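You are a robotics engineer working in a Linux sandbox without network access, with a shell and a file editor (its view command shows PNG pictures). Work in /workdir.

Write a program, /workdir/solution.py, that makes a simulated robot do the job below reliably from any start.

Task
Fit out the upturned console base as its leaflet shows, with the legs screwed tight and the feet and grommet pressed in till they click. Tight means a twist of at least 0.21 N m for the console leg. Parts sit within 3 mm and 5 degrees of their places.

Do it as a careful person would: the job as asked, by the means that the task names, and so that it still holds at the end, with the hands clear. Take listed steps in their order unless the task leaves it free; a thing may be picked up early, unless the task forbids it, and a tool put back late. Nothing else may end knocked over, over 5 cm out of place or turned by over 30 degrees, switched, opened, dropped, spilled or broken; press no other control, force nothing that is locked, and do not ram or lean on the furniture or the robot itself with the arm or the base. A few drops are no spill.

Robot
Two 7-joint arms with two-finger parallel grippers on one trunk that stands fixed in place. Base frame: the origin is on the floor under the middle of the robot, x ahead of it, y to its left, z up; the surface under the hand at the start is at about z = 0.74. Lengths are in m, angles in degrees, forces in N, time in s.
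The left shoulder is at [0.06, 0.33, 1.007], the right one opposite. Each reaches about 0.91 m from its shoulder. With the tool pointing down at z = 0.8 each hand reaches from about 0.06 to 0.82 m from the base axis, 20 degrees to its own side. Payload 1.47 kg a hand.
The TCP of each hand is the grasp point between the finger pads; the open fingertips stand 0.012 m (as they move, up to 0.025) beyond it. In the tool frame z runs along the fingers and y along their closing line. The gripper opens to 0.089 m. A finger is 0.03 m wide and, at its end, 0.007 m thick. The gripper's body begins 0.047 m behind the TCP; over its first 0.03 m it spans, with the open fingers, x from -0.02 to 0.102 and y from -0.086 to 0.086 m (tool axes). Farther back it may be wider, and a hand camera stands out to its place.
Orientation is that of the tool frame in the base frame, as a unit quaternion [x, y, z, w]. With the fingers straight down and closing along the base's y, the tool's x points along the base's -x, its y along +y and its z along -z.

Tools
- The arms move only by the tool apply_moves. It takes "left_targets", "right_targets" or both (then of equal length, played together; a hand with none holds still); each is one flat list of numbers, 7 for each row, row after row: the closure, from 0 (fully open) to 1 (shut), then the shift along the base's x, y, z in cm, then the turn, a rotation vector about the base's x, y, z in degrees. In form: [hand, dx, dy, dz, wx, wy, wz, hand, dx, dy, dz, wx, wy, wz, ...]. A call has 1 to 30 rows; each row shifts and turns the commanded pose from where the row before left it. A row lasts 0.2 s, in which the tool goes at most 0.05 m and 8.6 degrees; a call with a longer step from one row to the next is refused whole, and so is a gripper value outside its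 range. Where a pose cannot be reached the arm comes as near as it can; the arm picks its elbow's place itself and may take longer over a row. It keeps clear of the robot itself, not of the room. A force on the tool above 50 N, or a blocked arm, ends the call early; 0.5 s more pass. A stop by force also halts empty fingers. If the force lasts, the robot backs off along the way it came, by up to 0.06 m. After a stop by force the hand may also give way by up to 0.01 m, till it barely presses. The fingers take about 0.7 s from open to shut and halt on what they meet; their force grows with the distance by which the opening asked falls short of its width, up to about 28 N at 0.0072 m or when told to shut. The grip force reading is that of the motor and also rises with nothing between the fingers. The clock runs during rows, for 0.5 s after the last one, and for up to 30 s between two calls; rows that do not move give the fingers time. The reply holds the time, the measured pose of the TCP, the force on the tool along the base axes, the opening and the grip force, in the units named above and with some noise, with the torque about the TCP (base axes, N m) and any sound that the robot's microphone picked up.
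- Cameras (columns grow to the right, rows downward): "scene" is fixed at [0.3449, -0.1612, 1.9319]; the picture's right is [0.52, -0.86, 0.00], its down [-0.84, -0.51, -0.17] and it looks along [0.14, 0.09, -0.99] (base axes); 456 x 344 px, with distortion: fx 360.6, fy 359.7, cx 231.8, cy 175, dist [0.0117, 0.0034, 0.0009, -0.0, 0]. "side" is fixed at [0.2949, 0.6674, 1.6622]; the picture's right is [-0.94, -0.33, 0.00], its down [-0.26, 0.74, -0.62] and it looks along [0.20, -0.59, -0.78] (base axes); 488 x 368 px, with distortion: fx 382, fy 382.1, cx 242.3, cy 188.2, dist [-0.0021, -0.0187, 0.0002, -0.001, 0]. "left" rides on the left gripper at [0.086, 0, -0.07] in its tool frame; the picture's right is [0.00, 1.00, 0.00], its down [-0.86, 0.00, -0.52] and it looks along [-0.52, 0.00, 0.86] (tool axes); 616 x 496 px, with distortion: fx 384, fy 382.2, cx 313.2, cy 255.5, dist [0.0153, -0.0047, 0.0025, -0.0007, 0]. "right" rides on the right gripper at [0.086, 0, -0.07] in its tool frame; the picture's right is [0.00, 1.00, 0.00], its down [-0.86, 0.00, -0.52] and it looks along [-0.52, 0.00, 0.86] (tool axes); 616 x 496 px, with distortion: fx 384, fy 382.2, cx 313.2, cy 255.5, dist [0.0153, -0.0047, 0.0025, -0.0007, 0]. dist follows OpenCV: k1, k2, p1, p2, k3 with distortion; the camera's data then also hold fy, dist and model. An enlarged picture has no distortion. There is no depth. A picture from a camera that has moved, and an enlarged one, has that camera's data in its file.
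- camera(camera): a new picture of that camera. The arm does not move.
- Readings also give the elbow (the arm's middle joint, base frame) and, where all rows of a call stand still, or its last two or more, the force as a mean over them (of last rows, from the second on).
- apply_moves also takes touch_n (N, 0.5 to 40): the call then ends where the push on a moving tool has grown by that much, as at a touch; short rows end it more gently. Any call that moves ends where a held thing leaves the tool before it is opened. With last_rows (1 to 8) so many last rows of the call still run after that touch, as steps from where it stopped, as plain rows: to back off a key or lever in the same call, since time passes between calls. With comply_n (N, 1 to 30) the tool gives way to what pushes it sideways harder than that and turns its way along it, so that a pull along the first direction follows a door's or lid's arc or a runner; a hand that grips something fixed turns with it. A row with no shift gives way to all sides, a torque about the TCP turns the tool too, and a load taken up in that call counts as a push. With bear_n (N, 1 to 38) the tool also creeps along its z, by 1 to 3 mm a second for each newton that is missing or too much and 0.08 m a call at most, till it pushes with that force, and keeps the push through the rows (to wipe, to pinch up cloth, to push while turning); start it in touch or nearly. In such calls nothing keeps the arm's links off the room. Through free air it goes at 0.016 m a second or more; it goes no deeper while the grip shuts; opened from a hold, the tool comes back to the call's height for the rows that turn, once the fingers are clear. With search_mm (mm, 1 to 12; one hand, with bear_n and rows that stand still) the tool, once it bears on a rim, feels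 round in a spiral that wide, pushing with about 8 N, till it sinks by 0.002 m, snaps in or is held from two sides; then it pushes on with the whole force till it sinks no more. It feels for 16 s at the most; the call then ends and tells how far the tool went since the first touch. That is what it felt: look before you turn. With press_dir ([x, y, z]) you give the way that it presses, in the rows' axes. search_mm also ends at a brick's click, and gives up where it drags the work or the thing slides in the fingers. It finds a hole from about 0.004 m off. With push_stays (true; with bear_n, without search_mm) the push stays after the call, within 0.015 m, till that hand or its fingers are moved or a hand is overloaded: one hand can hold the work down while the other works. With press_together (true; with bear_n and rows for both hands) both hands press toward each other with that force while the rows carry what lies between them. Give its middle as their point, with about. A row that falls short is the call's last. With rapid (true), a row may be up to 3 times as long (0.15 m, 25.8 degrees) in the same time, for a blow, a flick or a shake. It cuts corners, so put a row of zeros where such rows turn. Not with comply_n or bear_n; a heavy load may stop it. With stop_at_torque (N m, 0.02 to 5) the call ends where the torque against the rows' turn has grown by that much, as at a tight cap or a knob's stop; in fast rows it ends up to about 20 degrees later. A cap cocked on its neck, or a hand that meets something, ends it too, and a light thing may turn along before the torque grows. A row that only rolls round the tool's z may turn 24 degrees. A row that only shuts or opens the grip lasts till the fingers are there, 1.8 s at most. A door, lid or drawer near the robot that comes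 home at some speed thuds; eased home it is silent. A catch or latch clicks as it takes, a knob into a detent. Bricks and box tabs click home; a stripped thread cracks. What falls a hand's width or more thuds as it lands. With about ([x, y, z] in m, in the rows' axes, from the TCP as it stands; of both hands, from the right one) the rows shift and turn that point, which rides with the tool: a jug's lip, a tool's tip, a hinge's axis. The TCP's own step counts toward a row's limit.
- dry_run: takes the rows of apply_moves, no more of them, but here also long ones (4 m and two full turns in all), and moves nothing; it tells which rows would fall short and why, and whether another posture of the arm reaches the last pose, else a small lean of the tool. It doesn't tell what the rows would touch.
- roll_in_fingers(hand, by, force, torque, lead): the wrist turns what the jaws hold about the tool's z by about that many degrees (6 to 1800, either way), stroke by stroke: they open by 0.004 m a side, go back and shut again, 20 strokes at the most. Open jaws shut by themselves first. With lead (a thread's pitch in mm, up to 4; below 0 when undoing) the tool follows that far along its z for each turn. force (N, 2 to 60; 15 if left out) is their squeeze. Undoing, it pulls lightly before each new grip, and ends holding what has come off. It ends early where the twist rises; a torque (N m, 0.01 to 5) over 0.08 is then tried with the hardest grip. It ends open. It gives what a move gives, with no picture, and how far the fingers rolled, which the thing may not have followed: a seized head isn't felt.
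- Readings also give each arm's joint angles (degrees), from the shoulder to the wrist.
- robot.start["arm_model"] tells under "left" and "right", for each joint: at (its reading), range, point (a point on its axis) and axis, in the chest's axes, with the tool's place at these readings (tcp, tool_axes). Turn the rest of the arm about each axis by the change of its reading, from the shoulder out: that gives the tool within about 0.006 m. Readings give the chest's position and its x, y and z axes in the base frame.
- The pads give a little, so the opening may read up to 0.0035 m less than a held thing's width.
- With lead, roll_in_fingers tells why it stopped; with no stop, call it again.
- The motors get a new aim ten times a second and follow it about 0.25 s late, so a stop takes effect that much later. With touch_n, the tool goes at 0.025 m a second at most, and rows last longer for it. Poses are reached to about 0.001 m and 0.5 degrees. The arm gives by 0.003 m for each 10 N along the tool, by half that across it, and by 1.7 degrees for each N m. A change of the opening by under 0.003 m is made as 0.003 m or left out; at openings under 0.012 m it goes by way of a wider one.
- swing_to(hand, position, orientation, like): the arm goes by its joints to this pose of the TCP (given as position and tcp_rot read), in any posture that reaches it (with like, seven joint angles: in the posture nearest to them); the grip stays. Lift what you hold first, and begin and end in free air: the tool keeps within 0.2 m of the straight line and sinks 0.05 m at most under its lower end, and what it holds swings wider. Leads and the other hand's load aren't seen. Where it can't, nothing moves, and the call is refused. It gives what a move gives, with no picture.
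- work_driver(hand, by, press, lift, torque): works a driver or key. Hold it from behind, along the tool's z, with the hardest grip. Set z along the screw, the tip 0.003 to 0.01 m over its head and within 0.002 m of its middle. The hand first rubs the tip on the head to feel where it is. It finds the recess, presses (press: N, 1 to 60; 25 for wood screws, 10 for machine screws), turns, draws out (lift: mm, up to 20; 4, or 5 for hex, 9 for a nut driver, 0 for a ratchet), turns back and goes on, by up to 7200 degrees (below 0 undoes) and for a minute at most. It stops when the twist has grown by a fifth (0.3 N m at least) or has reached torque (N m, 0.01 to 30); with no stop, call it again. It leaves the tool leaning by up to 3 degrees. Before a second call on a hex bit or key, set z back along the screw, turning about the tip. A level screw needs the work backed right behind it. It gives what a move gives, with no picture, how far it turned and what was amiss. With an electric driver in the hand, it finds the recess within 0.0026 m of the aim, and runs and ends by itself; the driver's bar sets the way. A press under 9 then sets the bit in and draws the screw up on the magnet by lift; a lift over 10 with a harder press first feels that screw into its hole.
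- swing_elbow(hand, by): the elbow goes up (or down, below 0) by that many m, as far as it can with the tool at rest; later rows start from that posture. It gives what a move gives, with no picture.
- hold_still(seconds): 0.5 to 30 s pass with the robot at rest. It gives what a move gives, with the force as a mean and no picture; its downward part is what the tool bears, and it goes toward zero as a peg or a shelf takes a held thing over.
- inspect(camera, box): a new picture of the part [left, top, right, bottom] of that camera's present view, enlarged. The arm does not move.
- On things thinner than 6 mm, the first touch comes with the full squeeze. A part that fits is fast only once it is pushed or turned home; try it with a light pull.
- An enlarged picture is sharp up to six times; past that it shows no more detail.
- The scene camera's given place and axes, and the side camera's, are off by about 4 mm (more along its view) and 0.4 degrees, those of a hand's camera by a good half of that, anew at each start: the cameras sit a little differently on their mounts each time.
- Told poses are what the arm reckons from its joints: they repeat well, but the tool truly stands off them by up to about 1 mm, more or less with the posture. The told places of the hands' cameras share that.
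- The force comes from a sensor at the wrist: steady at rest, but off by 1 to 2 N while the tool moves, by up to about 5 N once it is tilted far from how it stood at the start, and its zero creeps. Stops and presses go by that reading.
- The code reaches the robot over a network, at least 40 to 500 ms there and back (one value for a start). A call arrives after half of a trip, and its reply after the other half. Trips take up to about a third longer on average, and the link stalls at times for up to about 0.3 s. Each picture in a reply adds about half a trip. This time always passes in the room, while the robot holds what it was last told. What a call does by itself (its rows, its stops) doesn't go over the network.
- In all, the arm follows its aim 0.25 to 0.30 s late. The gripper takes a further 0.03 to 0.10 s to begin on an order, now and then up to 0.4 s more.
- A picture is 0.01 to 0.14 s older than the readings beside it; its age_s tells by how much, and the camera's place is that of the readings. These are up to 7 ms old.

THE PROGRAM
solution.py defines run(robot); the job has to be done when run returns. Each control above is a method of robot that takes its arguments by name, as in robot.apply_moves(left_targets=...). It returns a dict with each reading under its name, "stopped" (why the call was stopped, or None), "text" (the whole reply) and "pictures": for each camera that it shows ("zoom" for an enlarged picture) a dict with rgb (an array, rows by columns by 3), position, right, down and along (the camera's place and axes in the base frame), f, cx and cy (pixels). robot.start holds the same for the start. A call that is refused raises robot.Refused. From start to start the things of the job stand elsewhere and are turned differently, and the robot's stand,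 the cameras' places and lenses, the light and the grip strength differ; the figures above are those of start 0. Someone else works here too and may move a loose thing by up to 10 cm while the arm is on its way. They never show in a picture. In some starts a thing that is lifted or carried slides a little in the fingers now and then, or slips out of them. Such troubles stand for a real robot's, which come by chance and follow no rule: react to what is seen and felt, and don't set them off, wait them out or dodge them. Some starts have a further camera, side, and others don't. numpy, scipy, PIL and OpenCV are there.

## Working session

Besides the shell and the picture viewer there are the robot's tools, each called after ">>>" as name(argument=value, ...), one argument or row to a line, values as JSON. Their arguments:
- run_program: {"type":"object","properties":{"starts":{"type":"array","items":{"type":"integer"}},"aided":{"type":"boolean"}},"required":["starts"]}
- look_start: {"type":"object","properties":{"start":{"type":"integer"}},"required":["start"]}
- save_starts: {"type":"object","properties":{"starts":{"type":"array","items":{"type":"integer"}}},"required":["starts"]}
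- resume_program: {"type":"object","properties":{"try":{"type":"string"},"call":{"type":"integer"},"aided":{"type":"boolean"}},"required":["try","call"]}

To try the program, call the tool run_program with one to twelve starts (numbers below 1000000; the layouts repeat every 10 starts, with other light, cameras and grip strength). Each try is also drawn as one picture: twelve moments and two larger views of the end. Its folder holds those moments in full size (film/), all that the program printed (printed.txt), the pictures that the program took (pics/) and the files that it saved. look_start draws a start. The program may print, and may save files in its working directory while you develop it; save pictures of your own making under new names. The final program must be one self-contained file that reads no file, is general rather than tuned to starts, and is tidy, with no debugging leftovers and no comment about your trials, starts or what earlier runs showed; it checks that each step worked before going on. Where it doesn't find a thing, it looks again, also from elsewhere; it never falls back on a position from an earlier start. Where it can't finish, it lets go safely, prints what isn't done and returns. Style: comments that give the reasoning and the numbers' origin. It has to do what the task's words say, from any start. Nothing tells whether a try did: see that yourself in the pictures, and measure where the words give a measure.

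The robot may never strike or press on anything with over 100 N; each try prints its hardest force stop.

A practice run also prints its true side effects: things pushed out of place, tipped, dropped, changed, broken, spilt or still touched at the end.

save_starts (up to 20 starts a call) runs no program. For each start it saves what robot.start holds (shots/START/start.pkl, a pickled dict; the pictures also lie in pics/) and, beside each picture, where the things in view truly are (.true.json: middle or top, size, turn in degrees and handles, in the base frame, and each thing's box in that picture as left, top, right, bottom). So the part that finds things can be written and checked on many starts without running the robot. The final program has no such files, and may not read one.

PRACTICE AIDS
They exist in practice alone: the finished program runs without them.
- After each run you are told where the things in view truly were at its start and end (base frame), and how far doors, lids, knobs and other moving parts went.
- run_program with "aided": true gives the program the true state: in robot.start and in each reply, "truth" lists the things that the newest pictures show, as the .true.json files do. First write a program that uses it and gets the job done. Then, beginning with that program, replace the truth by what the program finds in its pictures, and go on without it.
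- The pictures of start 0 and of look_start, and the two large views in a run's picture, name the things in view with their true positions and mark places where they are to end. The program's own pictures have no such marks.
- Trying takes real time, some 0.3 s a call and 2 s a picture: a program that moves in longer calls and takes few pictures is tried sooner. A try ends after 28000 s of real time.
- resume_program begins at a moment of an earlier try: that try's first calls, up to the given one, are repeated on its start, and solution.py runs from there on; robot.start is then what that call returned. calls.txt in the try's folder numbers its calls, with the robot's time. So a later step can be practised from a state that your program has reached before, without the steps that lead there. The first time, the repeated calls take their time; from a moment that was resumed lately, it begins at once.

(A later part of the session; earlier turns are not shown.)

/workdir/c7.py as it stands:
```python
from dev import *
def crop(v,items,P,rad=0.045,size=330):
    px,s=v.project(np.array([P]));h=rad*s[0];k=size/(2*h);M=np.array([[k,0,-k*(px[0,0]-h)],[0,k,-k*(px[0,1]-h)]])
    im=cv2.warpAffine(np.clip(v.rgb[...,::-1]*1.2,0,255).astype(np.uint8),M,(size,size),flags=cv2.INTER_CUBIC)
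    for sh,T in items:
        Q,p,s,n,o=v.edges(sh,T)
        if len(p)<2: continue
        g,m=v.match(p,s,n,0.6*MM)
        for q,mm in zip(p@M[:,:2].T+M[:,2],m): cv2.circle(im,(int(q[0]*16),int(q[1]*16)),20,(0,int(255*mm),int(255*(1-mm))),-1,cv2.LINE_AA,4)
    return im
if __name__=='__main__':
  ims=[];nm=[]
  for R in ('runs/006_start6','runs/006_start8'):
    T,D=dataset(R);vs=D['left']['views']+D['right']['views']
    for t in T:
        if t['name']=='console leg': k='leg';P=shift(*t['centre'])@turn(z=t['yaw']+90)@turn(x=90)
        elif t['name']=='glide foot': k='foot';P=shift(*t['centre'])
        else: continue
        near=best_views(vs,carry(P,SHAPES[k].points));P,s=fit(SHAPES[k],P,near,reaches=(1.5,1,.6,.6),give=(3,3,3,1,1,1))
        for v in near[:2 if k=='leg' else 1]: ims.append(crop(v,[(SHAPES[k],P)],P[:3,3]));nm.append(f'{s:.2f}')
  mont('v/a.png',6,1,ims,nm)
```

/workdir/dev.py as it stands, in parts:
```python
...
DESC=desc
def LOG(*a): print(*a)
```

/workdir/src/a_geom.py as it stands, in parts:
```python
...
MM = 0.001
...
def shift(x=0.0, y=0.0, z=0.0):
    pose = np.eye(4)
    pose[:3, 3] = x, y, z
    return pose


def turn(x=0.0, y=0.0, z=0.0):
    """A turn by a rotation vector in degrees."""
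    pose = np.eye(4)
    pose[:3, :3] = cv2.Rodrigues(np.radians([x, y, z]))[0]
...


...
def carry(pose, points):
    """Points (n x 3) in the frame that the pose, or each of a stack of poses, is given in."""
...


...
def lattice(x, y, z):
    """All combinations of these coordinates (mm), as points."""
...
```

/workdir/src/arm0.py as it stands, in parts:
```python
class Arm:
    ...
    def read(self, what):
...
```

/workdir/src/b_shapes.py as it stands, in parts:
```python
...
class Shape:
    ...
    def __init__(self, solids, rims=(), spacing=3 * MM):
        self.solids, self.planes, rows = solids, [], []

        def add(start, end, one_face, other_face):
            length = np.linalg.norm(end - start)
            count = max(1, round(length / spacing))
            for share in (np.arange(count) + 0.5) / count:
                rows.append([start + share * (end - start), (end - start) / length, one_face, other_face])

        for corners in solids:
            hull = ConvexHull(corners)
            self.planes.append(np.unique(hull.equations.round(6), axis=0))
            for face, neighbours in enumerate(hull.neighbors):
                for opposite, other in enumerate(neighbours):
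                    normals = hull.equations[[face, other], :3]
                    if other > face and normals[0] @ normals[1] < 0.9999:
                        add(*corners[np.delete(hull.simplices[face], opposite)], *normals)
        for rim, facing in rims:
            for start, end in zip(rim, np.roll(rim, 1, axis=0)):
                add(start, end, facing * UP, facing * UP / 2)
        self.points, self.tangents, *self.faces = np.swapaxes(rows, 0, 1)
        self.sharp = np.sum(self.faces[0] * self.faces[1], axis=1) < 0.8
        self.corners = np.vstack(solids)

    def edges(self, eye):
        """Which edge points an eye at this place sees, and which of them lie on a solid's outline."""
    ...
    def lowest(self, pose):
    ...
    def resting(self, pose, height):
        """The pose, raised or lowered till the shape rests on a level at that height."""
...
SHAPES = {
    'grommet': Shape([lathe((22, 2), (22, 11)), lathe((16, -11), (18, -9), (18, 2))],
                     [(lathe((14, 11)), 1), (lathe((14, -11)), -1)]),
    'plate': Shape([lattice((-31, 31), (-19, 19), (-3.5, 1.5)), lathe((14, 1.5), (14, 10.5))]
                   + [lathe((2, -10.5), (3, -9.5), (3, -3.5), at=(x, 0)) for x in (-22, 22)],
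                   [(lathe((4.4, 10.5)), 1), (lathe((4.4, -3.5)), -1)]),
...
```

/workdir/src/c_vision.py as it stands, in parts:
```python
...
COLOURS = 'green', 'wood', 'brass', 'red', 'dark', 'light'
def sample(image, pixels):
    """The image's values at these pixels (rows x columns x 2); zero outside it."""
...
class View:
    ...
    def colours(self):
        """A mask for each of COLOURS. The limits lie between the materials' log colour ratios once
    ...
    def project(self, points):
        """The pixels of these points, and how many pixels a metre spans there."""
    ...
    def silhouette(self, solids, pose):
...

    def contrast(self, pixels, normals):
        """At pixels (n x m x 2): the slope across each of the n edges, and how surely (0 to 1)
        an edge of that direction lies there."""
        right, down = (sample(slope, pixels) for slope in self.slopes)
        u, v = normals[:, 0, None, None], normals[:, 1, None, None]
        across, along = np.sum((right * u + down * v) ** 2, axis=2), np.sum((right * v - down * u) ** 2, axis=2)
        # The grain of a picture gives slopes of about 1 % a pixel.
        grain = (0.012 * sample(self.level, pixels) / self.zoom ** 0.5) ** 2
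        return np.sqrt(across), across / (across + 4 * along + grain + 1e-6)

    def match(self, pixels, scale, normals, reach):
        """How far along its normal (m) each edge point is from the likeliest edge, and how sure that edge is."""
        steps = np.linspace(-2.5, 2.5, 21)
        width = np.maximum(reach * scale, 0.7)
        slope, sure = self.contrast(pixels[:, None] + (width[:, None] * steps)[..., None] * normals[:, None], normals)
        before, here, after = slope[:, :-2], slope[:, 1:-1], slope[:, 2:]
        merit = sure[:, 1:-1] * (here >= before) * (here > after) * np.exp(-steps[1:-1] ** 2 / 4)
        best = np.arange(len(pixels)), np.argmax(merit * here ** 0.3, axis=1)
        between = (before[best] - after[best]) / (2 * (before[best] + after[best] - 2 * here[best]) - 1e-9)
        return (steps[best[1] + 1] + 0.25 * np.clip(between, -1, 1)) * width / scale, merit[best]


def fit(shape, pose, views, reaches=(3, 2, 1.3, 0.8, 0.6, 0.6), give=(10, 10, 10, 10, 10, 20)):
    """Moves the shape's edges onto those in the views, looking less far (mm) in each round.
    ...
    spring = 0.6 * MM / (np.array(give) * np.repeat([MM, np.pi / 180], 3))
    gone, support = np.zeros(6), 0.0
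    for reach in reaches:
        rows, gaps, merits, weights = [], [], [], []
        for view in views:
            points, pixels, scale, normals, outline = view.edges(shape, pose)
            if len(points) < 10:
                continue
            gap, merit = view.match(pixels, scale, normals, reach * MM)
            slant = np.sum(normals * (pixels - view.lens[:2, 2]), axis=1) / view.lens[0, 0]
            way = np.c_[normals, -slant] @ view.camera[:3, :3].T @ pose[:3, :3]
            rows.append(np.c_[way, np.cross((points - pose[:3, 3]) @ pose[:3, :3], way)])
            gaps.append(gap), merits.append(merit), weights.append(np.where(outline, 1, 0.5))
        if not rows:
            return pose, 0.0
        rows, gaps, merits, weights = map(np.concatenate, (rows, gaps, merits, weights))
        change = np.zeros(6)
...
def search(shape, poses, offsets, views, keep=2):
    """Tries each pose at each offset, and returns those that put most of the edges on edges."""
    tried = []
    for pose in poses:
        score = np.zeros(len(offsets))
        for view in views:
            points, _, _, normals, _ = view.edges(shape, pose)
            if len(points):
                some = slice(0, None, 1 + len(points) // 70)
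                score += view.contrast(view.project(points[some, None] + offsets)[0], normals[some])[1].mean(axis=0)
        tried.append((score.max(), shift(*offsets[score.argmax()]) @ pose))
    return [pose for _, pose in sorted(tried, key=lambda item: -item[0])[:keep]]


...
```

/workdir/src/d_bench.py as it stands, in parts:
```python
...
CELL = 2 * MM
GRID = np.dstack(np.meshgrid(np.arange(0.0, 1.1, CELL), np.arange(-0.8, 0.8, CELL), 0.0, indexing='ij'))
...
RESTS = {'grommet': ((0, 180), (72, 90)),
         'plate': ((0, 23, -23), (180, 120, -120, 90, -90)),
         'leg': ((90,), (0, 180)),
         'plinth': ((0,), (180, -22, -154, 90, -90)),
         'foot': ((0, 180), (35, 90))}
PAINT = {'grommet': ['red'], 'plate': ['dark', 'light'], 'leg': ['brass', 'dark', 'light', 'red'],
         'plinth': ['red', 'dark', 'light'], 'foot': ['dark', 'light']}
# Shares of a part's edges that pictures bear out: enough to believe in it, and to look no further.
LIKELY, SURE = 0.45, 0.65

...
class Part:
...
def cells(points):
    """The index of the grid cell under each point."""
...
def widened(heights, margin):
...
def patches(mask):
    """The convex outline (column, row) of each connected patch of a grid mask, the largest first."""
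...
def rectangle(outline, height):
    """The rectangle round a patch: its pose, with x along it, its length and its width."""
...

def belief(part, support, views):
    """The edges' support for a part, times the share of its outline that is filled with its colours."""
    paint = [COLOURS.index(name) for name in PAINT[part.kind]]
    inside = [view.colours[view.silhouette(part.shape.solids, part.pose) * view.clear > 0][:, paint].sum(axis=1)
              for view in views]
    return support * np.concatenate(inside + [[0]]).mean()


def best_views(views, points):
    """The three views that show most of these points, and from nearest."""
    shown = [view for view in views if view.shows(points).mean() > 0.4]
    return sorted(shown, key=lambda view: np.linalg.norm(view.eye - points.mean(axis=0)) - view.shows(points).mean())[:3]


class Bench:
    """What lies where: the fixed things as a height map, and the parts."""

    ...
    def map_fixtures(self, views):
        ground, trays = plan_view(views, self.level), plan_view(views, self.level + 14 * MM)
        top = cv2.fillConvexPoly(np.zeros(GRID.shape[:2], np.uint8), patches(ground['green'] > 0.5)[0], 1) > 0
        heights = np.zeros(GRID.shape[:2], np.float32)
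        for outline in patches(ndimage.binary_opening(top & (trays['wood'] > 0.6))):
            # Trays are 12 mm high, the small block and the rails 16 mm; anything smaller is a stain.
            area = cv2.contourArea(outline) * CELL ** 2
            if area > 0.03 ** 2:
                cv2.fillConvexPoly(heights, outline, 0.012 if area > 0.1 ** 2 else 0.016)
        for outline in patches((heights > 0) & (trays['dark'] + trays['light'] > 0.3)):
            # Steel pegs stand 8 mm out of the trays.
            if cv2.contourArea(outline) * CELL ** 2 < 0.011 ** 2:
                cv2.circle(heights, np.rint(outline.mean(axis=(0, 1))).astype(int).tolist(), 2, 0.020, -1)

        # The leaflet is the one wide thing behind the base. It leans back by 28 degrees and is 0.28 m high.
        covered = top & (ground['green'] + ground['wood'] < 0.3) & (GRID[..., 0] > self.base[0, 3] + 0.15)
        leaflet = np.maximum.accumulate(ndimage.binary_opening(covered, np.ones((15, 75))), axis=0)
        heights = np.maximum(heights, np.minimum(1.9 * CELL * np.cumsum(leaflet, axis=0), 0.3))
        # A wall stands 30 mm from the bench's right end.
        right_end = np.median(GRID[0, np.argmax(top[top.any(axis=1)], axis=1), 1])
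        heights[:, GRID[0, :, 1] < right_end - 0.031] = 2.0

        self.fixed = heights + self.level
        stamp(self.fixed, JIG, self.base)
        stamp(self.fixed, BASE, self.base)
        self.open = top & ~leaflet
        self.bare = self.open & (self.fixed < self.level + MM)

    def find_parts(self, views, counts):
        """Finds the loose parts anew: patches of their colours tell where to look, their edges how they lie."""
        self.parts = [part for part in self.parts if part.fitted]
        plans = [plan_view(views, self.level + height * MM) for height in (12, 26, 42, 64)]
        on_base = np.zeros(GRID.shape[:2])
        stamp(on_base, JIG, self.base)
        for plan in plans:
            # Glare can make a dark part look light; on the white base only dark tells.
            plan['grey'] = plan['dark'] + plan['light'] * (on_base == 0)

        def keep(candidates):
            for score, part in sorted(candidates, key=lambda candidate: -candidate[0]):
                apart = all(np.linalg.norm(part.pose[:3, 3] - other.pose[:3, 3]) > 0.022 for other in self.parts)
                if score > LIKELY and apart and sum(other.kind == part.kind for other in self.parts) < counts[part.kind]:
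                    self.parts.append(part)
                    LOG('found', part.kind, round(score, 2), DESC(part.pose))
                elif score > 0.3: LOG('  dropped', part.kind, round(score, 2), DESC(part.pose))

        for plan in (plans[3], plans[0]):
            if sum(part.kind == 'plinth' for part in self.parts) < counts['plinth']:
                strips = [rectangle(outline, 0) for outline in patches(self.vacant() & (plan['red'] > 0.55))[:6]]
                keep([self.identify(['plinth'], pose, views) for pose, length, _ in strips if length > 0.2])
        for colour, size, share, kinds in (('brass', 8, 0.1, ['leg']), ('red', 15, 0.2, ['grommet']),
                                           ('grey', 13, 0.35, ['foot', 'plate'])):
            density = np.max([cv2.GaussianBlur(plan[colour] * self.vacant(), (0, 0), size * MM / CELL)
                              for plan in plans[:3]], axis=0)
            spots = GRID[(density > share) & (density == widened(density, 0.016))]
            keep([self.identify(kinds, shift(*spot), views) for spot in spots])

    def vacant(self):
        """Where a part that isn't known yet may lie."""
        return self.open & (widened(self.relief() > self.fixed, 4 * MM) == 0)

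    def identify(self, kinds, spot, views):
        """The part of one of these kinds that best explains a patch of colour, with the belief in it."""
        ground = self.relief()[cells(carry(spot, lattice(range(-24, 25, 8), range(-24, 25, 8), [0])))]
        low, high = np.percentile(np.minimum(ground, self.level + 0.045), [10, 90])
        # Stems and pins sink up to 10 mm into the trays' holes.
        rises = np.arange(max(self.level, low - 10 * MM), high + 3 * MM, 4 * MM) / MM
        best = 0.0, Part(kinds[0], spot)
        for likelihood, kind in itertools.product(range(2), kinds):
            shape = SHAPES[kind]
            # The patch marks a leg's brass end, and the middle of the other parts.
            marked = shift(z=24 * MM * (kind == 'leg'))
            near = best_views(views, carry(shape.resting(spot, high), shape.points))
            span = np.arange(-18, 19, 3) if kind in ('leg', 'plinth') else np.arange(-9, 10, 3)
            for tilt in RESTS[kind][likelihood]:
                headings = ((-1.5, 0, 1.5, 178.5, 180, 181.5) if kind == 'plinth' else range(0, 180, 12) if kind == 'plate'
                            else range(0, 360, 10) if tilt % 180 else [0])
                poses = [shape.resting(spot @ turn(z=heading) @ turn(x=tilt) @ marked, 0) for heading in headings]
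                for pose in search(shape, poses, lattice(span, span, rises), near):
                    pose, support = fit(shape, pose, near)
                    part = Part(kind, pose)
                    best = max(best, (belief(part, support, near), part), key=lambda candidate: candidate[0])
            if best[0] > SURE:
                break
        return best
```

View /workdir/v/a.png

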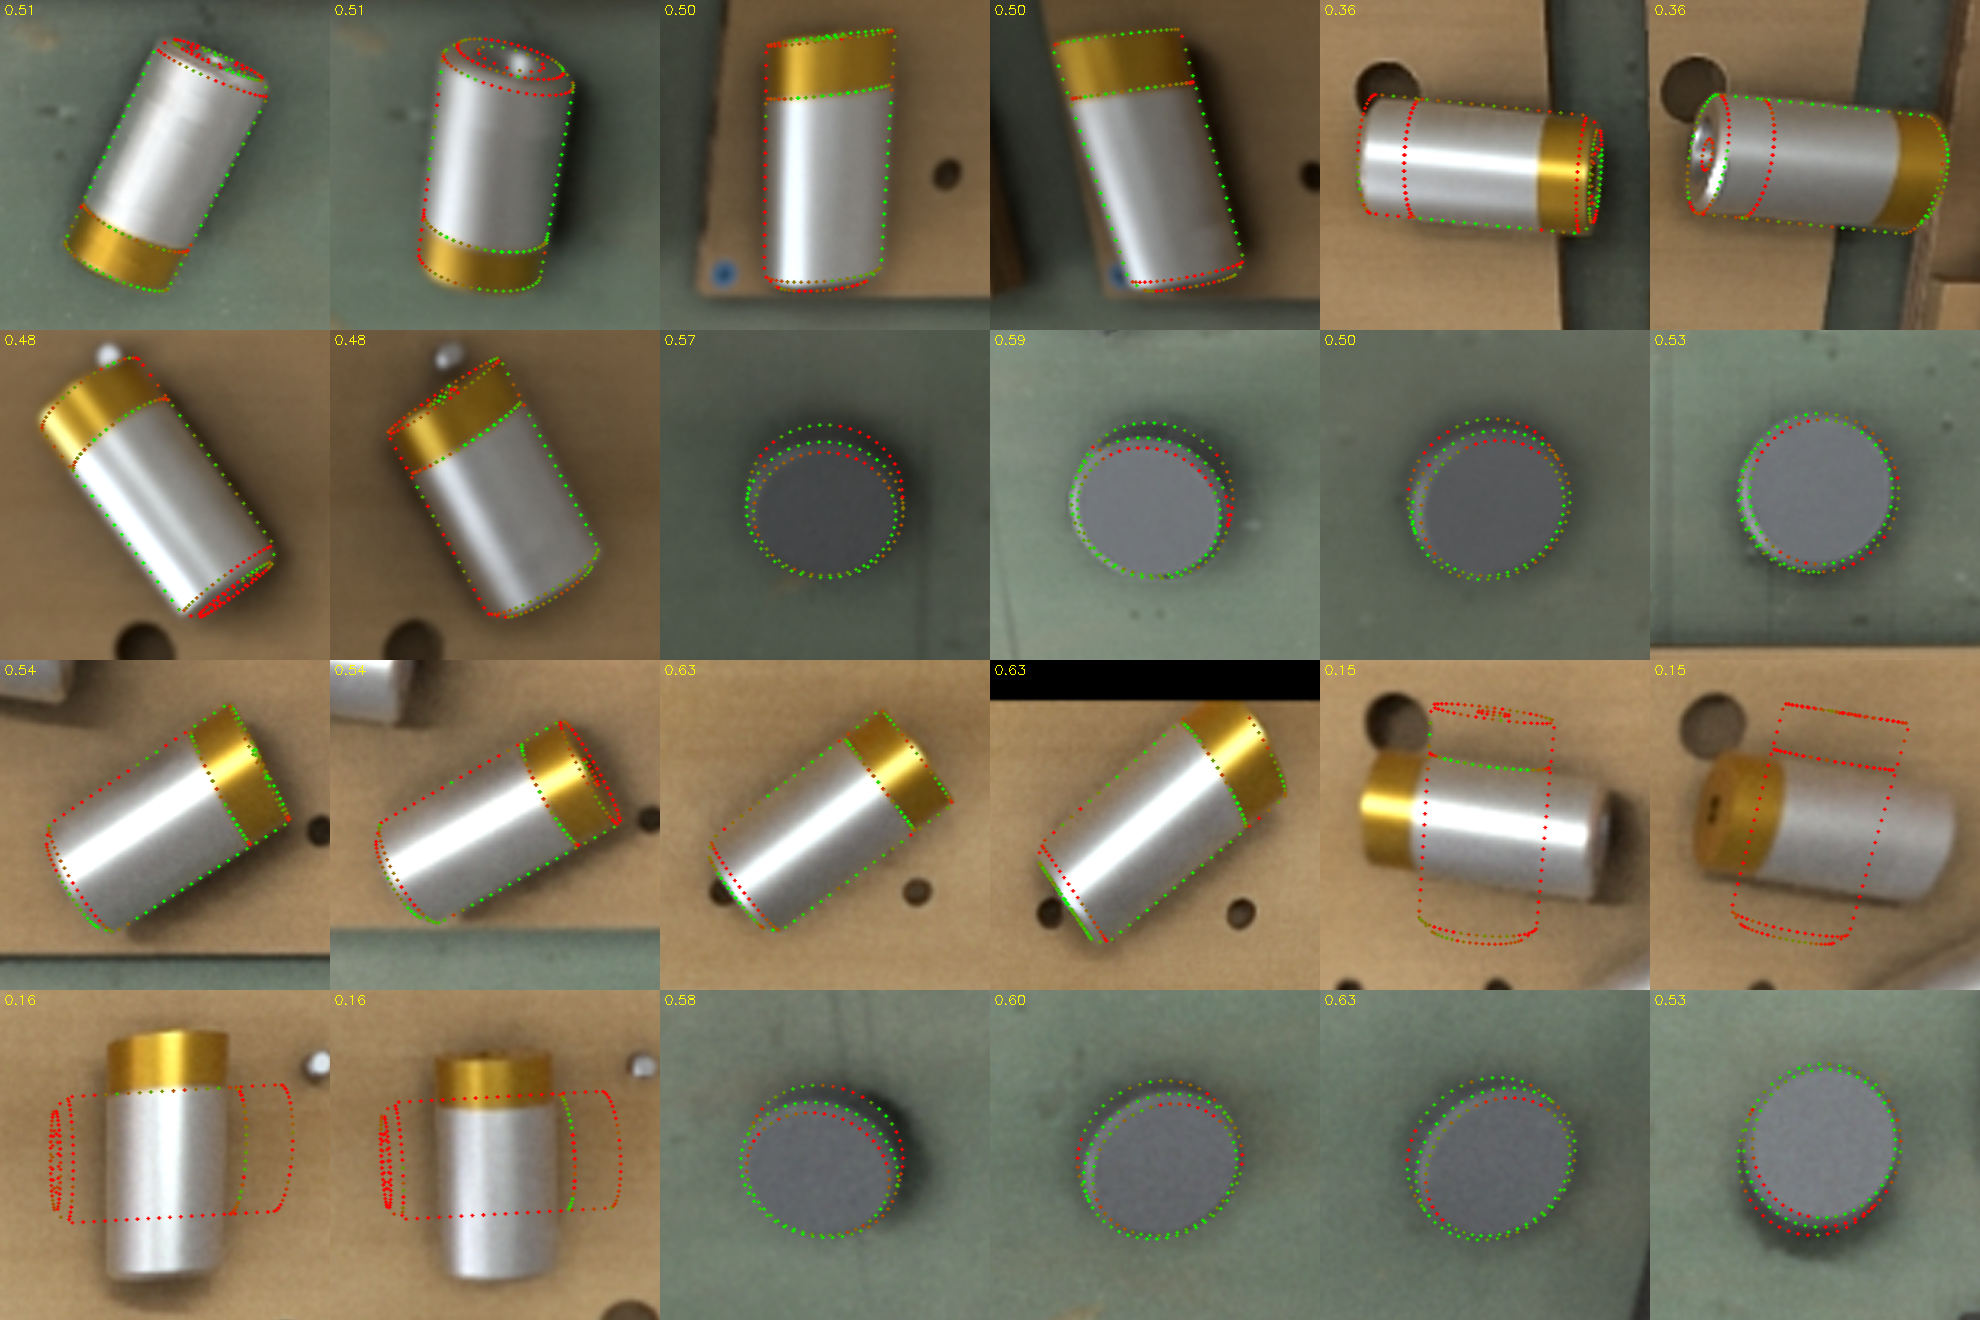

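```bash
cd /workdir; python3 - <<'E'
s=open('src/c_vision.py').read()
s=s.replace('''    def contrast(self, pixels, normals):''','''    def contrast(self, pixels, normals, outline):''')
s=s.replace('''        right, down = (sample(slope, pixels) for slope in self.slopes)
        u, v = normals[:, 0, None, None], normals[:, 1, None, None]
''','''        right, down = (sample(slope, pixels) for slope in self.slopes)
        # Brightness counts less on outlines, where shadows and the sheen of round things would mislead.
        gains = np.where(outline[:, None, None], [0.45, 1, 1], [1, 0.5, 1])
        u, v = (np.float32(part[:, None, None] * gains) for part in normals.T)
''')
s=s.replace("grain = (0.012 *","grain = (0.01 *")
s=s.replace("def match(self, pixels, scale, normals, reach):","def match(self, pixels, scale, normals, outline, reach):")
s=s.replace('''        slope, sure = self.contrast(pixels[:, None] + (width[:, None] * steps)[..., None] * normals[:, None], normals)
''','''        probes = pixels[:, None] + (width[:, None] * steps)[..., None] * normals[:, None]
        slope, sure = self.contrast(probes, normals, outline)
''')
s=s.replace("view.match(pixels, scale, normals, reach * MM)","view.match(pixels, scale, normals, outline, reach * MM)")
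s=s.replace('''            points, _, _, normals, _ = view.edges(shape, pose)
            if len(points):
                some = slice(0, None, 1 + len(points) // 70)
                score += view.contrast(view.project(points[some, None] + offsets)[0], normals[some])[1].mean(axis=0)
''','''            edges = view.edges(shape, pose)
            points, _, _, normals, outline = (values[::1 + len(values) // 60] for values in edges)
            if len(points):
                score += view.contrast(view.project(points[:, None] + offsets)[0], normals, outline)[1].mean(axis=0)
''')
open('src/c_vision.py','w').write(s)
s=open('src/b_shapes.py').read()
s=s.replace("axis=1) < 0.8","axis=1) < 0.6")
open('src/b_shapes.py','w').write(s)
s=open('src/d_bench.py').read()
a=s.index("def belief(");b=s.index("def best_views")
s=s[:a]+'''def belief(part, support, views):
    """How well (0 to 1) the views bear a part out: half by the support of its edges,
    half by how much more of its colours lies within its outline than just round it."""
    within, around = [], []
    for view in views:
        mask = view.silhouette(part.shape.solids, part.pose)
        band = cv2.dilate(mask, np.ones((15, 15))) - cv2.dilate(mask, np.ones((3, 3)))
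        within.append(view.colours[mask * view.clear > 0])
        around.append(view.colours[band * view.clear > 0])
    if min(sum(map(len, within)), sum(map(len, around))) == 0:
        return 0.0
    excess = np.vstack(within).mean(axis=0) - np.vstack(around).mean(axis=0)
    return (support + sum(max(0, excess[COLOURS.index(name)]) for name in PAINT[part.kind])) / 2


'''+s[b:]
a=s.index("        def keep(candidates):");b=s.index("    def vacant")
s=s[:a]+'''        for plan in (plans[3], plans[0]):
            strips = [rectangle(outline, 0) for outline in patches(self.vacant() & (plan['red'] > 0.55))[:6]]
            self.explain([pose for pose, length, _ in strips if length > 0.2], ['plinth'], views, counts)
        for colour, size, share, kinds in (('brass', 8, 0.06, ['leg']), ('red', 15, 0.1, ['grommet']),
                                           ('grey', 14, 0.18, ['foot', 'plate'])):
            blobs = [cv2.GaussianBlur(marks, (0, 0), size * MM / CELL) - cv2.GaussianBlur(marks, (0, 0), 3 * size * MM / CELL)
                     for marks in np.array([plan[colour] for plan in plans[:3]]) * self.vacant()]
            blobs = np.max(blobs, axis=0)
            peaks = (blobs > share) & (blobs == widened(blobs, 0.016))
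            self.explain([shift(*spot) for spot in GRID[peaks][np.argsort(-blobs[peaks])]], kinds, views, counts)

    def explain(self, spots, kinds, views, counts):
        """Adds the parts that lie at these spots: first the plain cases, then, while
        parts are missing, those that lie in an odd way or are poorly seen."""
        def missing():
            return [kind for kind in kinds if sum(part.kind == kind for part in self.parts) < counts[kind]]

        def add(score, part, limit):
            if score > limit and part.kind in missing() and all(
                    np.linalg.norm(part.pose[:3, 3] - other.pose[:3, 3]) > 0.022 for other in self.parts):
                self.parts.append(part)
                LOG('found', part.kind, round(score, 2), DESC(part.pose))
            elif part is not None and part not in self.parts: LOG('  dropped', part.kind, round(score, 2), DESC(part.pose))

        guesses = [(0.0, None)] * len(spots)
        for odd, (index, spot) in itertools.product((0, 1), enumerate(spots)):
            if guesses[index][0] <= SURE:
                tried = [self.identify(kind, tilt, spot, views) for kind in missing() for tilt in RESTS[kind][odd]]
                guesses[index] = max([guesses[index]] + tried, key=lambda guess: guess[0])
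                add(*guesses[index], SURE)
        for guess in sorted(guesses, key=lambda guess: -guess[0]):
            add(*guess, LIKELY)

'''+s[b:]
a=s.index("    def identify")
s=s[:a]+'''    def identify(self, kind, tilt, spot, views):
        """How a part of this kind and tilt would best explain a patch of colour, and the belief in it."""
        shape = SHAPES[kind]
        ground = self.fixed[cells(carry(spot, lattice(range(-24, 25, 8), range(-24, 25, 8), [0])))]
        low, high = np.percentile(np.minimum(ground, self.level + 0.035), [10, 90])
        # Stems and pins sink up to 13 mm into the holes of trays and block.
        rises = np.arange(max(self.level, low - 13 * MM), high + 3 * MM, 4 * MM) / MM
        span = np.arange(-18, 19, 3) if kind in ('leg', 'plinth') else np.arange(-9, 10, 3)
        headings = {'plinth': (-1.5, 0, 1.5, 178.5, 180, 181.5),
                    'plate': range(0, 180, 12)}.get(kind, range(0, 360, 10) if tilt % 180 else [0])
        # The patch marks a leg's brass end, and the middle of the other parts.
        poses = [shape.resting(spot @ turn(z=heading) @ turn(x=tilt) @ shift(z=24 * MM * (kind == 'leg')), 0)
                 for heading in headings]
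        views = best_views(views, carry(shift(z=high) @ poses[0], shape.points))
        guesses = []
        for pose in search(shape, poses, lattice(span, span, rises), views):
            pose, support = fit(shape, pose, views, give=(5, 5, 5, 3, 3, 10))
            part = Part(kind, pose)
            sunk = max(0, rises[0] - 3 - shape.lowest(pose) / MM)
            guesses.append((belief(part, support, views) - 0.03 * sunk, part))
        return max(guesses, key=lambda guess: guess[0])


'''
s=s.replace("# A wall stands 30 mm","# A wall stands 10 mm").replace("right_end - 0.031","right_end - 0.009")
s=s.replace('''# Shares of a part's edges that pictures bear out: enough to believe in it, and to look no further.
LIKELY, SURE = 0.45, 0.65''','''# Beliefs in a part: enough to go by, and enough to look no further.
LIKELY, SURE = 0.5, 0.68''')
open('src/d_bench.py','w').write(s)
E
sed -i 's/v.match(p,s,n,0.6/v.match(p,s,n,o,0.6/' c7.py
(python3 c6.py runs/006_start{20,21,23,25,27} > v/o1.txt &) ; python3 c6.py runs/006_start{6,8,22,4,29}; sleep 5; cat v/o1.txt
```

```text
runs/006_start6 15 time 1.1 5.2 wall -0.5311
   gro 0.78 1.0mm -0d | leg 0.65 1.3mm 2d | leg 0.67 0.9mm 0d | leg 0.67 1.7mm -1d | leg 0.66 2.2mm -2d | foo 0.80 1.1mm 0d | foo 0.80 0.7mm 3d | foo 0.80 0.2mm 1d | foo 0.77 1.6mm 2d | pla 0.74 1.0mm 0d | pla 0.76 0.9mm 1d | pla 0.78 2.1mm 1d | pla 0.75 1.7mm 1d | pli 0.76 1.2mm 1d | pli 0.73 2.0mm 0d
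  dropped leg 0.67 [ 513.84 -183.55  767.26] head -83.3 tilt 90.3
  dropped leg 0.67 [570.37 231.94 768.06] head 175.2 tilt 89.2
  dropped leg 0.66 [ 629.18 -214.84  767.26] head -55.8 tilt 87.9
  dropped leg 0.65 [433.22  60.42 754.91] head 71.1 tilt 92.1
  dropped leg 0.67 [ 513.84 -183.55  767.26] head -83.3 tilt 90.3
  dropped leg 0.67 [570.37 231.94 768.06] head 175.2 tilt 89.2
  dropped leg 0.66 [ 629.18 -214.84  767.26] head -55.8 tilt 87.9
  dropped leg 0.65 [433.22  60.42 754.91] head 71.1 tilt 92.1
runs/006_start8 15 time 0.9 4.4 wall -0.5297
   gro 0.80 1.0mm 1d | leg 0.68 1.7mm -0d | leg 0.71 0.7mm 0d | leg 0.71 0.4mm 1d | leg 0.69 1.1mm 3d | foo 0.80 0.8mm 2d | foo 0.81 0.5mm 1d | foo 0.84 0.5mm 1d | foo 0.77 1.1mm 0d | pla 0.76 0.3mm 2d | pla 0.76 0.7mm 2d | pla 0.75 0.5mm 1d | pla 0.74 1.2mm 1d | pli 0.75 1.5mm 0d | pli 0.74 0.7mm 1d
runs/006_start22 15 time 0.9 4.0 wall -0.5313
   gro 0.69 1.4mm 1d | leg 0.68 2.7mm -1d | leg 0.65 2.1mm 0d | leg 0.67 2.3mm 2d | leg 0.54 2.2mm -2d | foo 0.77 2.0mm 2d | foo 0.80 1.6mm 2d | foo 0.88 1.8mm 1d | foo 0.73 1.3mm 3d | pla 0.74 1.8mm 2d | pla 0.72 1.6mm 3d | pla 0.75 1.1mm 1d | pla 0.77 1.6mm 0d | pli 0.71 1.8mm 0d | pli 0.71 1.9mm 0d
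  dropped leg 0.54 [788.11 109.24 755.44] head 100.3 tilt 88.5
  dropped leg 0.65 [719.91  48.32 754.15] head 159.9 tilt 90.4
  dropped leg 0.67 [ 746.64 -483.63  756.13] head 105.8 tilt 91.6
  dropped leg 0.54 [788.11 109.24 755.44] head 100.3 tilt 88.5
  dropped leg 0.65 [719.91  48.32 754.15] head 159.9 tilt 90.4
  dropped leg 0.67 [ 746.64 -483.63  756.13] head 105.8 tilt 91.6
runs/006_start4 15 time 0.9 6.8 wall -0.5295
   gro 0.73 1.7mm 2d | leg 0.72 1.7mm 1d | leg 0.70 1.2mm 1d | leg 0.65 1.6mm -0d | leg 0.67 1.7mm 0d | foo 0.77 1.2mm 2d | foo 0.78 1.3mm 1d | foo 0.77 0.2mm 2d | foo 0.78 1.2mm 1d | pla 0.77 0.6mm 1d | pla 0.76 1.0mm 3d | pla 0.73 2.1mm 2d | pla 0.79 1.1mm 1d | pli 0.74 1.8mm 0d | pli 0.65 1.5mm 0d
  dropped plinth 0.65 [621.37 442.47 774.68] head -180.0 tilt 0.3
  dropped plinth 0.65 [621.37 442.47 774.68] head -180.0 tilt 0.3
  dropped leg 0.65 [ 621.27 -200.44  768.32] head 6.1 tilt 89.8
  dropped leg 0.67 [662.69 245.3  768.03] head 170.0 tilt 90.3
  dropped leg 0.65 [ 621.27 -200.44  768.32] head 6.1 tilt 89.8
  dropped leg 0.67 [662.69 245.3  768.03] head 170.0 tilt 90.3
runs/006_start29 15 time 0.9 4.1 wall -0.531
   gro 0.78 1.6mm 1d | leg 0.65 1.4mm 2d | leg 0.66 1.2mm 2d | leg 0.66 2.6mm 1d | leg 0.63 1.1mm 3d | foo 0.78 1.0mm 1d | foo 0.77 2.9mm 1d | foo 0.80 0.9mm 2d | foo 0.80 1.8mm 1d | pla 0.72 1.9mm 2d | pla 0.74 1.5mm 2d | pla 0.72 0.6mm 1d | pla 0.74 0.8mm 0d | pli 0.73 0.8mm 0d | pli 0.72 1.5mm 0d
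  dropped leg 0.65 [ 413.02 -195.34  754.73] head 13.0 tilt 92.0
  dropped leg 0.66 [ 574.91 -267.4   767.56] head 40.4 tilt 91.8
  dropped leg 0.66 [576.62 275.13 765.38] head 126.5 tilt 91.0
  dropped leg 0.63 [744.27  -8.32 756.85] head -50.9 tilt 93.4
  dropped leg 0.65 [ 413.02 -195.34  754.73] head 13.0 tilt 92.0
  dropped leg 0.66 [ 574.91 -267.4   767.56] head 40.4 tilt 91.8
  dropped leg 0.66 [576.62 275.13 765.38] head 126.5 tilt 91.0
  dropped leg 0.63 [744.27  -8.32 756.85] head -50.9 tilt 93.4
runs/006_start20 15 time 1.0 23.9 wall -0.5312
   gro 0.73 2.1mm 1d | leg 0.60 1.8mm -4d | leg 0.64 3.6mm -0d !!! | leg 0.66 2.6mm 1d | leg 0.59 2.7mm -3d | foo 0.75 2.3mm 1d | foo 0.71 2.3mm 1d | foo 0.76 1.9mm 1d | foo 0.76 3.6mm 0d !!! | pla 0.76 2.0mm 1d | pla 0.65 2.9mm 8d | pla 0.72 1.1mm 1d | pla 0.70 2.2mm 0d | pli 0.65 1.9mm 0d | pli 0.73 2.1mm 0d
  dropped plinth 0.65 [ 619.66 -483.69  774.39] head 0.0 tilt 0.4
  dropped plinth 0.65 [ 619.66 -483.69  774.39] head 0.0 tilt 0.4
  dropped leg 0.64 [429.19  -2.08 752.37] head -37.4 tilt 90.0
  dropped leg 0.66 [722.68  57.83 756.71] head -35.1 tilt 90.7
  dropped leg 0.6 [ 378.58 -454.2   754.99] head -142.1 tilt 86.2
  dropped leg 0.59 [ 809.11 -275.67  757.08] head -65.8 tilt 86.8
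  dropped leg 0.64 [429.19  -2.08 752.37] head -37.4 tilt 90.0
  dropped leg 0.66 [722.68  57.83 756.71] head -35.1 tilt 90.7
  dropped leg 0.6 [ 378.58 -454.2   754.99] head -142.1 tilt 86.2
  dropped leg 0.59 [ 809.11 -275.67  757.08] head -65.8 tilt 86.8
  dropped plate 0.65 [432.37 -78.52 748.71] head 165.8 tilt 7.8
  dropped plate 0.11 [ 218.76 -518.04  749.89] head 87.6 tilt 5.8
  dropped plate 0.08 [217.37 477.39 748.45] head 1.8 tilt 5.4
  dropped plate 0.12 [195.76 392.88 748.43] head 92.1 tilt 22.0
  dropped plate 0.13 [191.69 281.81 750.23] head 59.2 tilt 27.2
  dropped plate 0.09 [195.63  97.41 749.15] head 72.9 tilt 4.0
  dropped plate 0.1 [ 191.68 -267.49  751.19] head 96.0 tilt 27.6
  dropped plate 0.07 [ 189.36 -160.14  747.77] head 91.2 tilt 2.0
  dropped plate 0.09 [ 193.24 -422.21  751.12] head 93.2 tilt 2.5
  dropped plate 0.1 [ 191.62 -329.32  750.93] head 118.8 tilt 25.5
  dropped plate 0.07 [194.81 -68.39 751.06] head 84.4 tilt 3.6
  dropped plate 0.11 [192.09 -46.18 751.46] head 64.5 tilt 26.0
  dropped plate 0.06 [191.5  152.24 749.54] head 80.6 tilt 27.3
  dropped plate 0.26 [ 376.45 -541.81  771.69] head 1.8 tilt 24.3
  dropped plate 0.34 [ 866.49 -542.96  781.1 ] head -180.0 tilt 1.9
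  dropped plate 0.07 [ 489.49 -525.55  751.22] head 171.9 tilt 24.1
  dropped plate 0.12 [393.21 501.57 750.91] head 25.2 tilt 23.2
  dropped plate 0.13 [864.57 504.37 750.78] head 20.6 tilt 23.7
  dropped plate 0.12 [344.87 501.36 751.44] head 23.6 tilt 22.9
  dropped plate 0.09 [510.07 489.47 753.72] head 0.2 tilt 3.2
  dropped plate 0.08 [763.43 504.14 750.27] head 99.1 tilt 1.0
  dropped plate 0.1 [598.47 502.51 751.46] head 90.5 tilt 0.5
  dropped plate 0.07 [ 680.85 -527.43  752.34] head 7.1 tilt 23.7
  dropped plate 0.3 [ 826.58 -183.71  764.98] head 89.2 tilt 24.6
  dropped plate 0.28 [825.02 -99.8  785.75] head 94.2 tilt 5.2
  dropped plate 0.35 [825.79  -3.17 786.69] head 90.5 tilt 4.7
  dropped plate 0.28 [824.83  24.16 783.53] head 89.9 tilt 20.2
  dropped plate 0.24 [ 867.13 -207.2   748.51] head 23.7 tilt 21.6
  dropped plate 0.24 [882.34 212.1  752.36] head 17.1 tilt 24.4
  dropped plate 0.38 [826.68 170.36 781.12] head 94.0 tilt 20.2
  dropped plate 0.65 [432.37 -78.52 748.71] head 165.8 tilt 7.8
  dropped plate 0.11 [ 218.76 -518.04  749.89] head 87.6 tilt 5.8
  dropped plate 0.15 [208.41 479.55 763.21] head 56.1 tilt 89.9
  dropped plate 0.14 [189.4  382.79 757.56] head 96.3 tilt 95.3
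  dropped plate 0.2 [194.38 267.18 757.19] head 92.1 tilt 121.1
  dropped plate 0.19 [193.58  81.77 756.07] head 94.4 tilt 119.8
  dropped plate 0.11 [ 195.36 -270.51  750.98] head 93.0 tilt 177.4
  dropped plate 0.18 [ 193.19 -174.21  757.58] head 88.0 tilt 122.3
  dropped plate 0.09 [ 193.24 -422.21  751.12] head 93.2 tilt 2.5
  dropped plate 0.18 [ 194.54 -331.69  758.35] head 96.8 tilt 122.5
  dropped plate 0.19 [196.24 -80.3  759.39] head 92.9 tilt 123.7
  dropped plate 0.11 [192.09 -46.18 751.46] head 64.5 tilt 26.0
  dropped plate 0.11 [194.68 147.74 749.16] head 89.0 tilt 177.0
  dropped plate 0.26 [ 379.64 -543.33  757.58] head 160.7 tilt 117.5
  dropped plate 0.36 [ 866.13 -540.76  783.94] head 0.4 tilt 179.6
  dropped plate 0.24 [ 482.31 -543.69  758.21] head -0.1 tilt 90.5
  dropped plate 0.28 [396.5  503.65 758.35] head 1.2 tilt 86.7
  dropped plate 0.29 [862.98 503.42 761.98] head -0.8 tilt 88.7
  dropped plate 0.22 [350.22 488.68 757.57] head 2.0 tilt 115.2
  dropped plate 0.2 [503.19 489.22 757.37] head 178.2 tilt 114.8
  dropped plate 0.29 [772.76 503.98 760.01] head 0.1 tilt 88.7
  dropped plate 0.29 [601.53 504.58 757.92] head 0.1 tilt 87.8
  dropped plate 0.28 [ 676.49 -537.59  772.82] head 1.6 tilt 88.8
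  dropped plate 0.33 [ 815.88 -186.52  761.56] head 86.6 tilt 80.8
  dropped plate 0.29 [816.48 -94.79 761.03] head 86.7 tilt 81.8
  dropped plate 0.35 [825.79  -3.17 786.69] head 90.5 tilt 4.7
  dropped plate 0.3 [821.45  18.79 760.08] head 84.7 tilt 89.9
  dropped plate 0.34 [ 862.45 -205.41  763.2 ] head 171.2 tilt 85.2
  dropped plate 0.26 [891.35 216.11 768.33] head 85.0 tilt 120.2
  dropped plate 0.39 [827.21 176.25 776.98] head 87.8 tilt 177.2
  dropped plate 0.39 [827.21 176.25 776.98] head 87.8 tilt 177.2
  dropped plate 0.36 [ 866.13 -540.76  783.94] head 0.4 tilt 179.6
  dropped plate 0.35 [825.79  -3.17 786.69] head 90.5 tilt 4.7
  dropped plate 0.34 [ 862.45 -205.41  763.2 ] head 171.2 tilt 85.2
  dropped plate 0.33 [ 815.88 -186.52  761.56] head 86.6 tilt 80.8
  dropped plate 0.3 [821.45  18.79 760.08] head 84.7 tilt 89.9
  dropped plate 0.29 [772.76 503.98 760.01] head 0.1 tilt 88.7
  dropped plate 0.29 [862.98 503.42 761.98] head -0.8 tilt 88.7
  dropped plate 0.29 [601.53 504.58 757.92] head 0.1 tilt 87.8
  dropped plate 0.29 [816.48 -94.79 761.03] head 86.7 tilt 81.8
  dropped plate 0.28 [396.5  503.65 758.35] head 1.2 tilt 86.7
  dropped plate 0.28 [ 676.49 -537.59  772.82] head 1.6 tilt 88.8
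  dropped plate 0.26 [ 379.64 -543.33  757.58] head 160.7 tilt 117.5
  dropped plate 0.26 [891.35 216.11 768.33] head 85.0 tilt 120.2
  dropped plate 0.24 [ 482.31 -543.69  758.21] head -0.1 tilt 90.5
  dropped plate 0.22 [350.22 488.68 757.57] head 2.0 tilt 115.2
  dropped plate 0.2 [194.38 267.18 757.19] head 92.1 tilt 121.1
  dropped plate 0.2 [503.19 489.22 757.37] head 178.2 tilt 114.8
  dropped plate 0.19 [196.24 -80.3  759.39] head 92.9 tilt 123.7
  dropped plate 0.19 [193.58  81.77 756.07] head 94.4 tilt 119.8
  dropped plate 0.18 [ 194.54 -331.69  758.35] head 96.8 tilt 122.5
  dropped plate 0.18 [ 193.19 -174.21  757.58] head 88.0 tilt 122.3
  dropped plate 0.15 [208.41 479.55 763.21] head 56.1 tilt 89.9
  dropped plate 0.14 [189.4  382.79 757.56] head 96.3 tilt 95.3
  dropped plate 0.11 [ 195.36 -270.51  750.98] head 93.0 tilt 177.4
  dropped plate 0.11 [194.68 147.74 749.16] head 89.0 tilt 177.0
  dropped plate 0.11 [192.09 -46.18 751.46] head 64.5 tilt 26.0
  dropped plate 0.11 [ 218.76 -518.04  749.89] head 87.6 tilt 5.8
  dropped plate 0.09 [ 193.24 -422.21  751.12] head 93.2 tilt 2.5
runs/006_start21 15 time 0.8 4.2 wall -0.5307
   gro 0.78 1.5mm 2d | leg 0.70 2.0mm 1d | leg 0.65 0.7mm 2d | leg 0.64 2.1mm 1d | leg 0.66 2.6mm 0d | foo 0.76 1.4mm 1d | foo 0.77 1.6mm 2d | foo 0.75 1.7mm 1d | foo 0.77 2.4mm 1d | pla 0.72 1.9mm 4d | pla 0.74 2.5mm 3d | pla 0.70 2.2mm 0d | pla 0.75 2.8mm 1d | pli 0.71 0.7mm 0d | pli 0.70 1.5mm 0d
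  dropped leg 0.66 [ 765.98 -140.07  757.58] head -153.8 tilt 90.1
  dropped leg 0.64 [613.57 247.52 766.69] head -82.9 tilt 91.1
  dropped leg 0.65 [ 610.99 -407.52  767.53] head 63.8 tilt 92.1
  dropped leg 0.66 [ 765.98 -140.07  757.58] head -153.8 tilt 90.1
  dropped leg 0.64 [613.57 247.52 766.69] head -82.9 tilt 91.1
  dropped leg 0.65 [ 610.99 -407.52  767.53] head 63.8 tilt 92.1
runs/006_start23 15 time 0.9 3.6 wall -0.5281
   gro 0.78 1.4mm 0d | leg 0.69 0.9mm 2d | leg 0.67 0.4mm 2d | leg 0.65 1.6mm 1d | leg 0.60 1.6mm 1d | foo 0.82 0.7mm 2d | foo 0.88 1.3mm 2d | foo 0.77 1.6mm 2d | foo 0.80 1.4mm 1d | pla 0.73 0.7mm 2d | pla 0.77 0.1mm 3d | pla 0.76 0.6mm 0d | pla 0.79 1.6mm 1d | pli 0.74 1.4mm 0d | pli 0.71 1.7mm 0d
  dropped leg 0.65 [ 735.3  -197.61  756.31] head -142.7 tilt 90.7
  dropped leg 0.67 [660.59 262.03 768.01] head -28.3 tilt 91.7
  dropped leg 0.6 [758.49 250.83 755.54] head -76.6 tilt 90.6
  dropped leg 0.65 [ 735.3  -197.61  756.31] head -142.7 tilt 90.7
  dropped leg 0.67 [660.59 262.03 768.01] head -28.3 tilt 91.7
```

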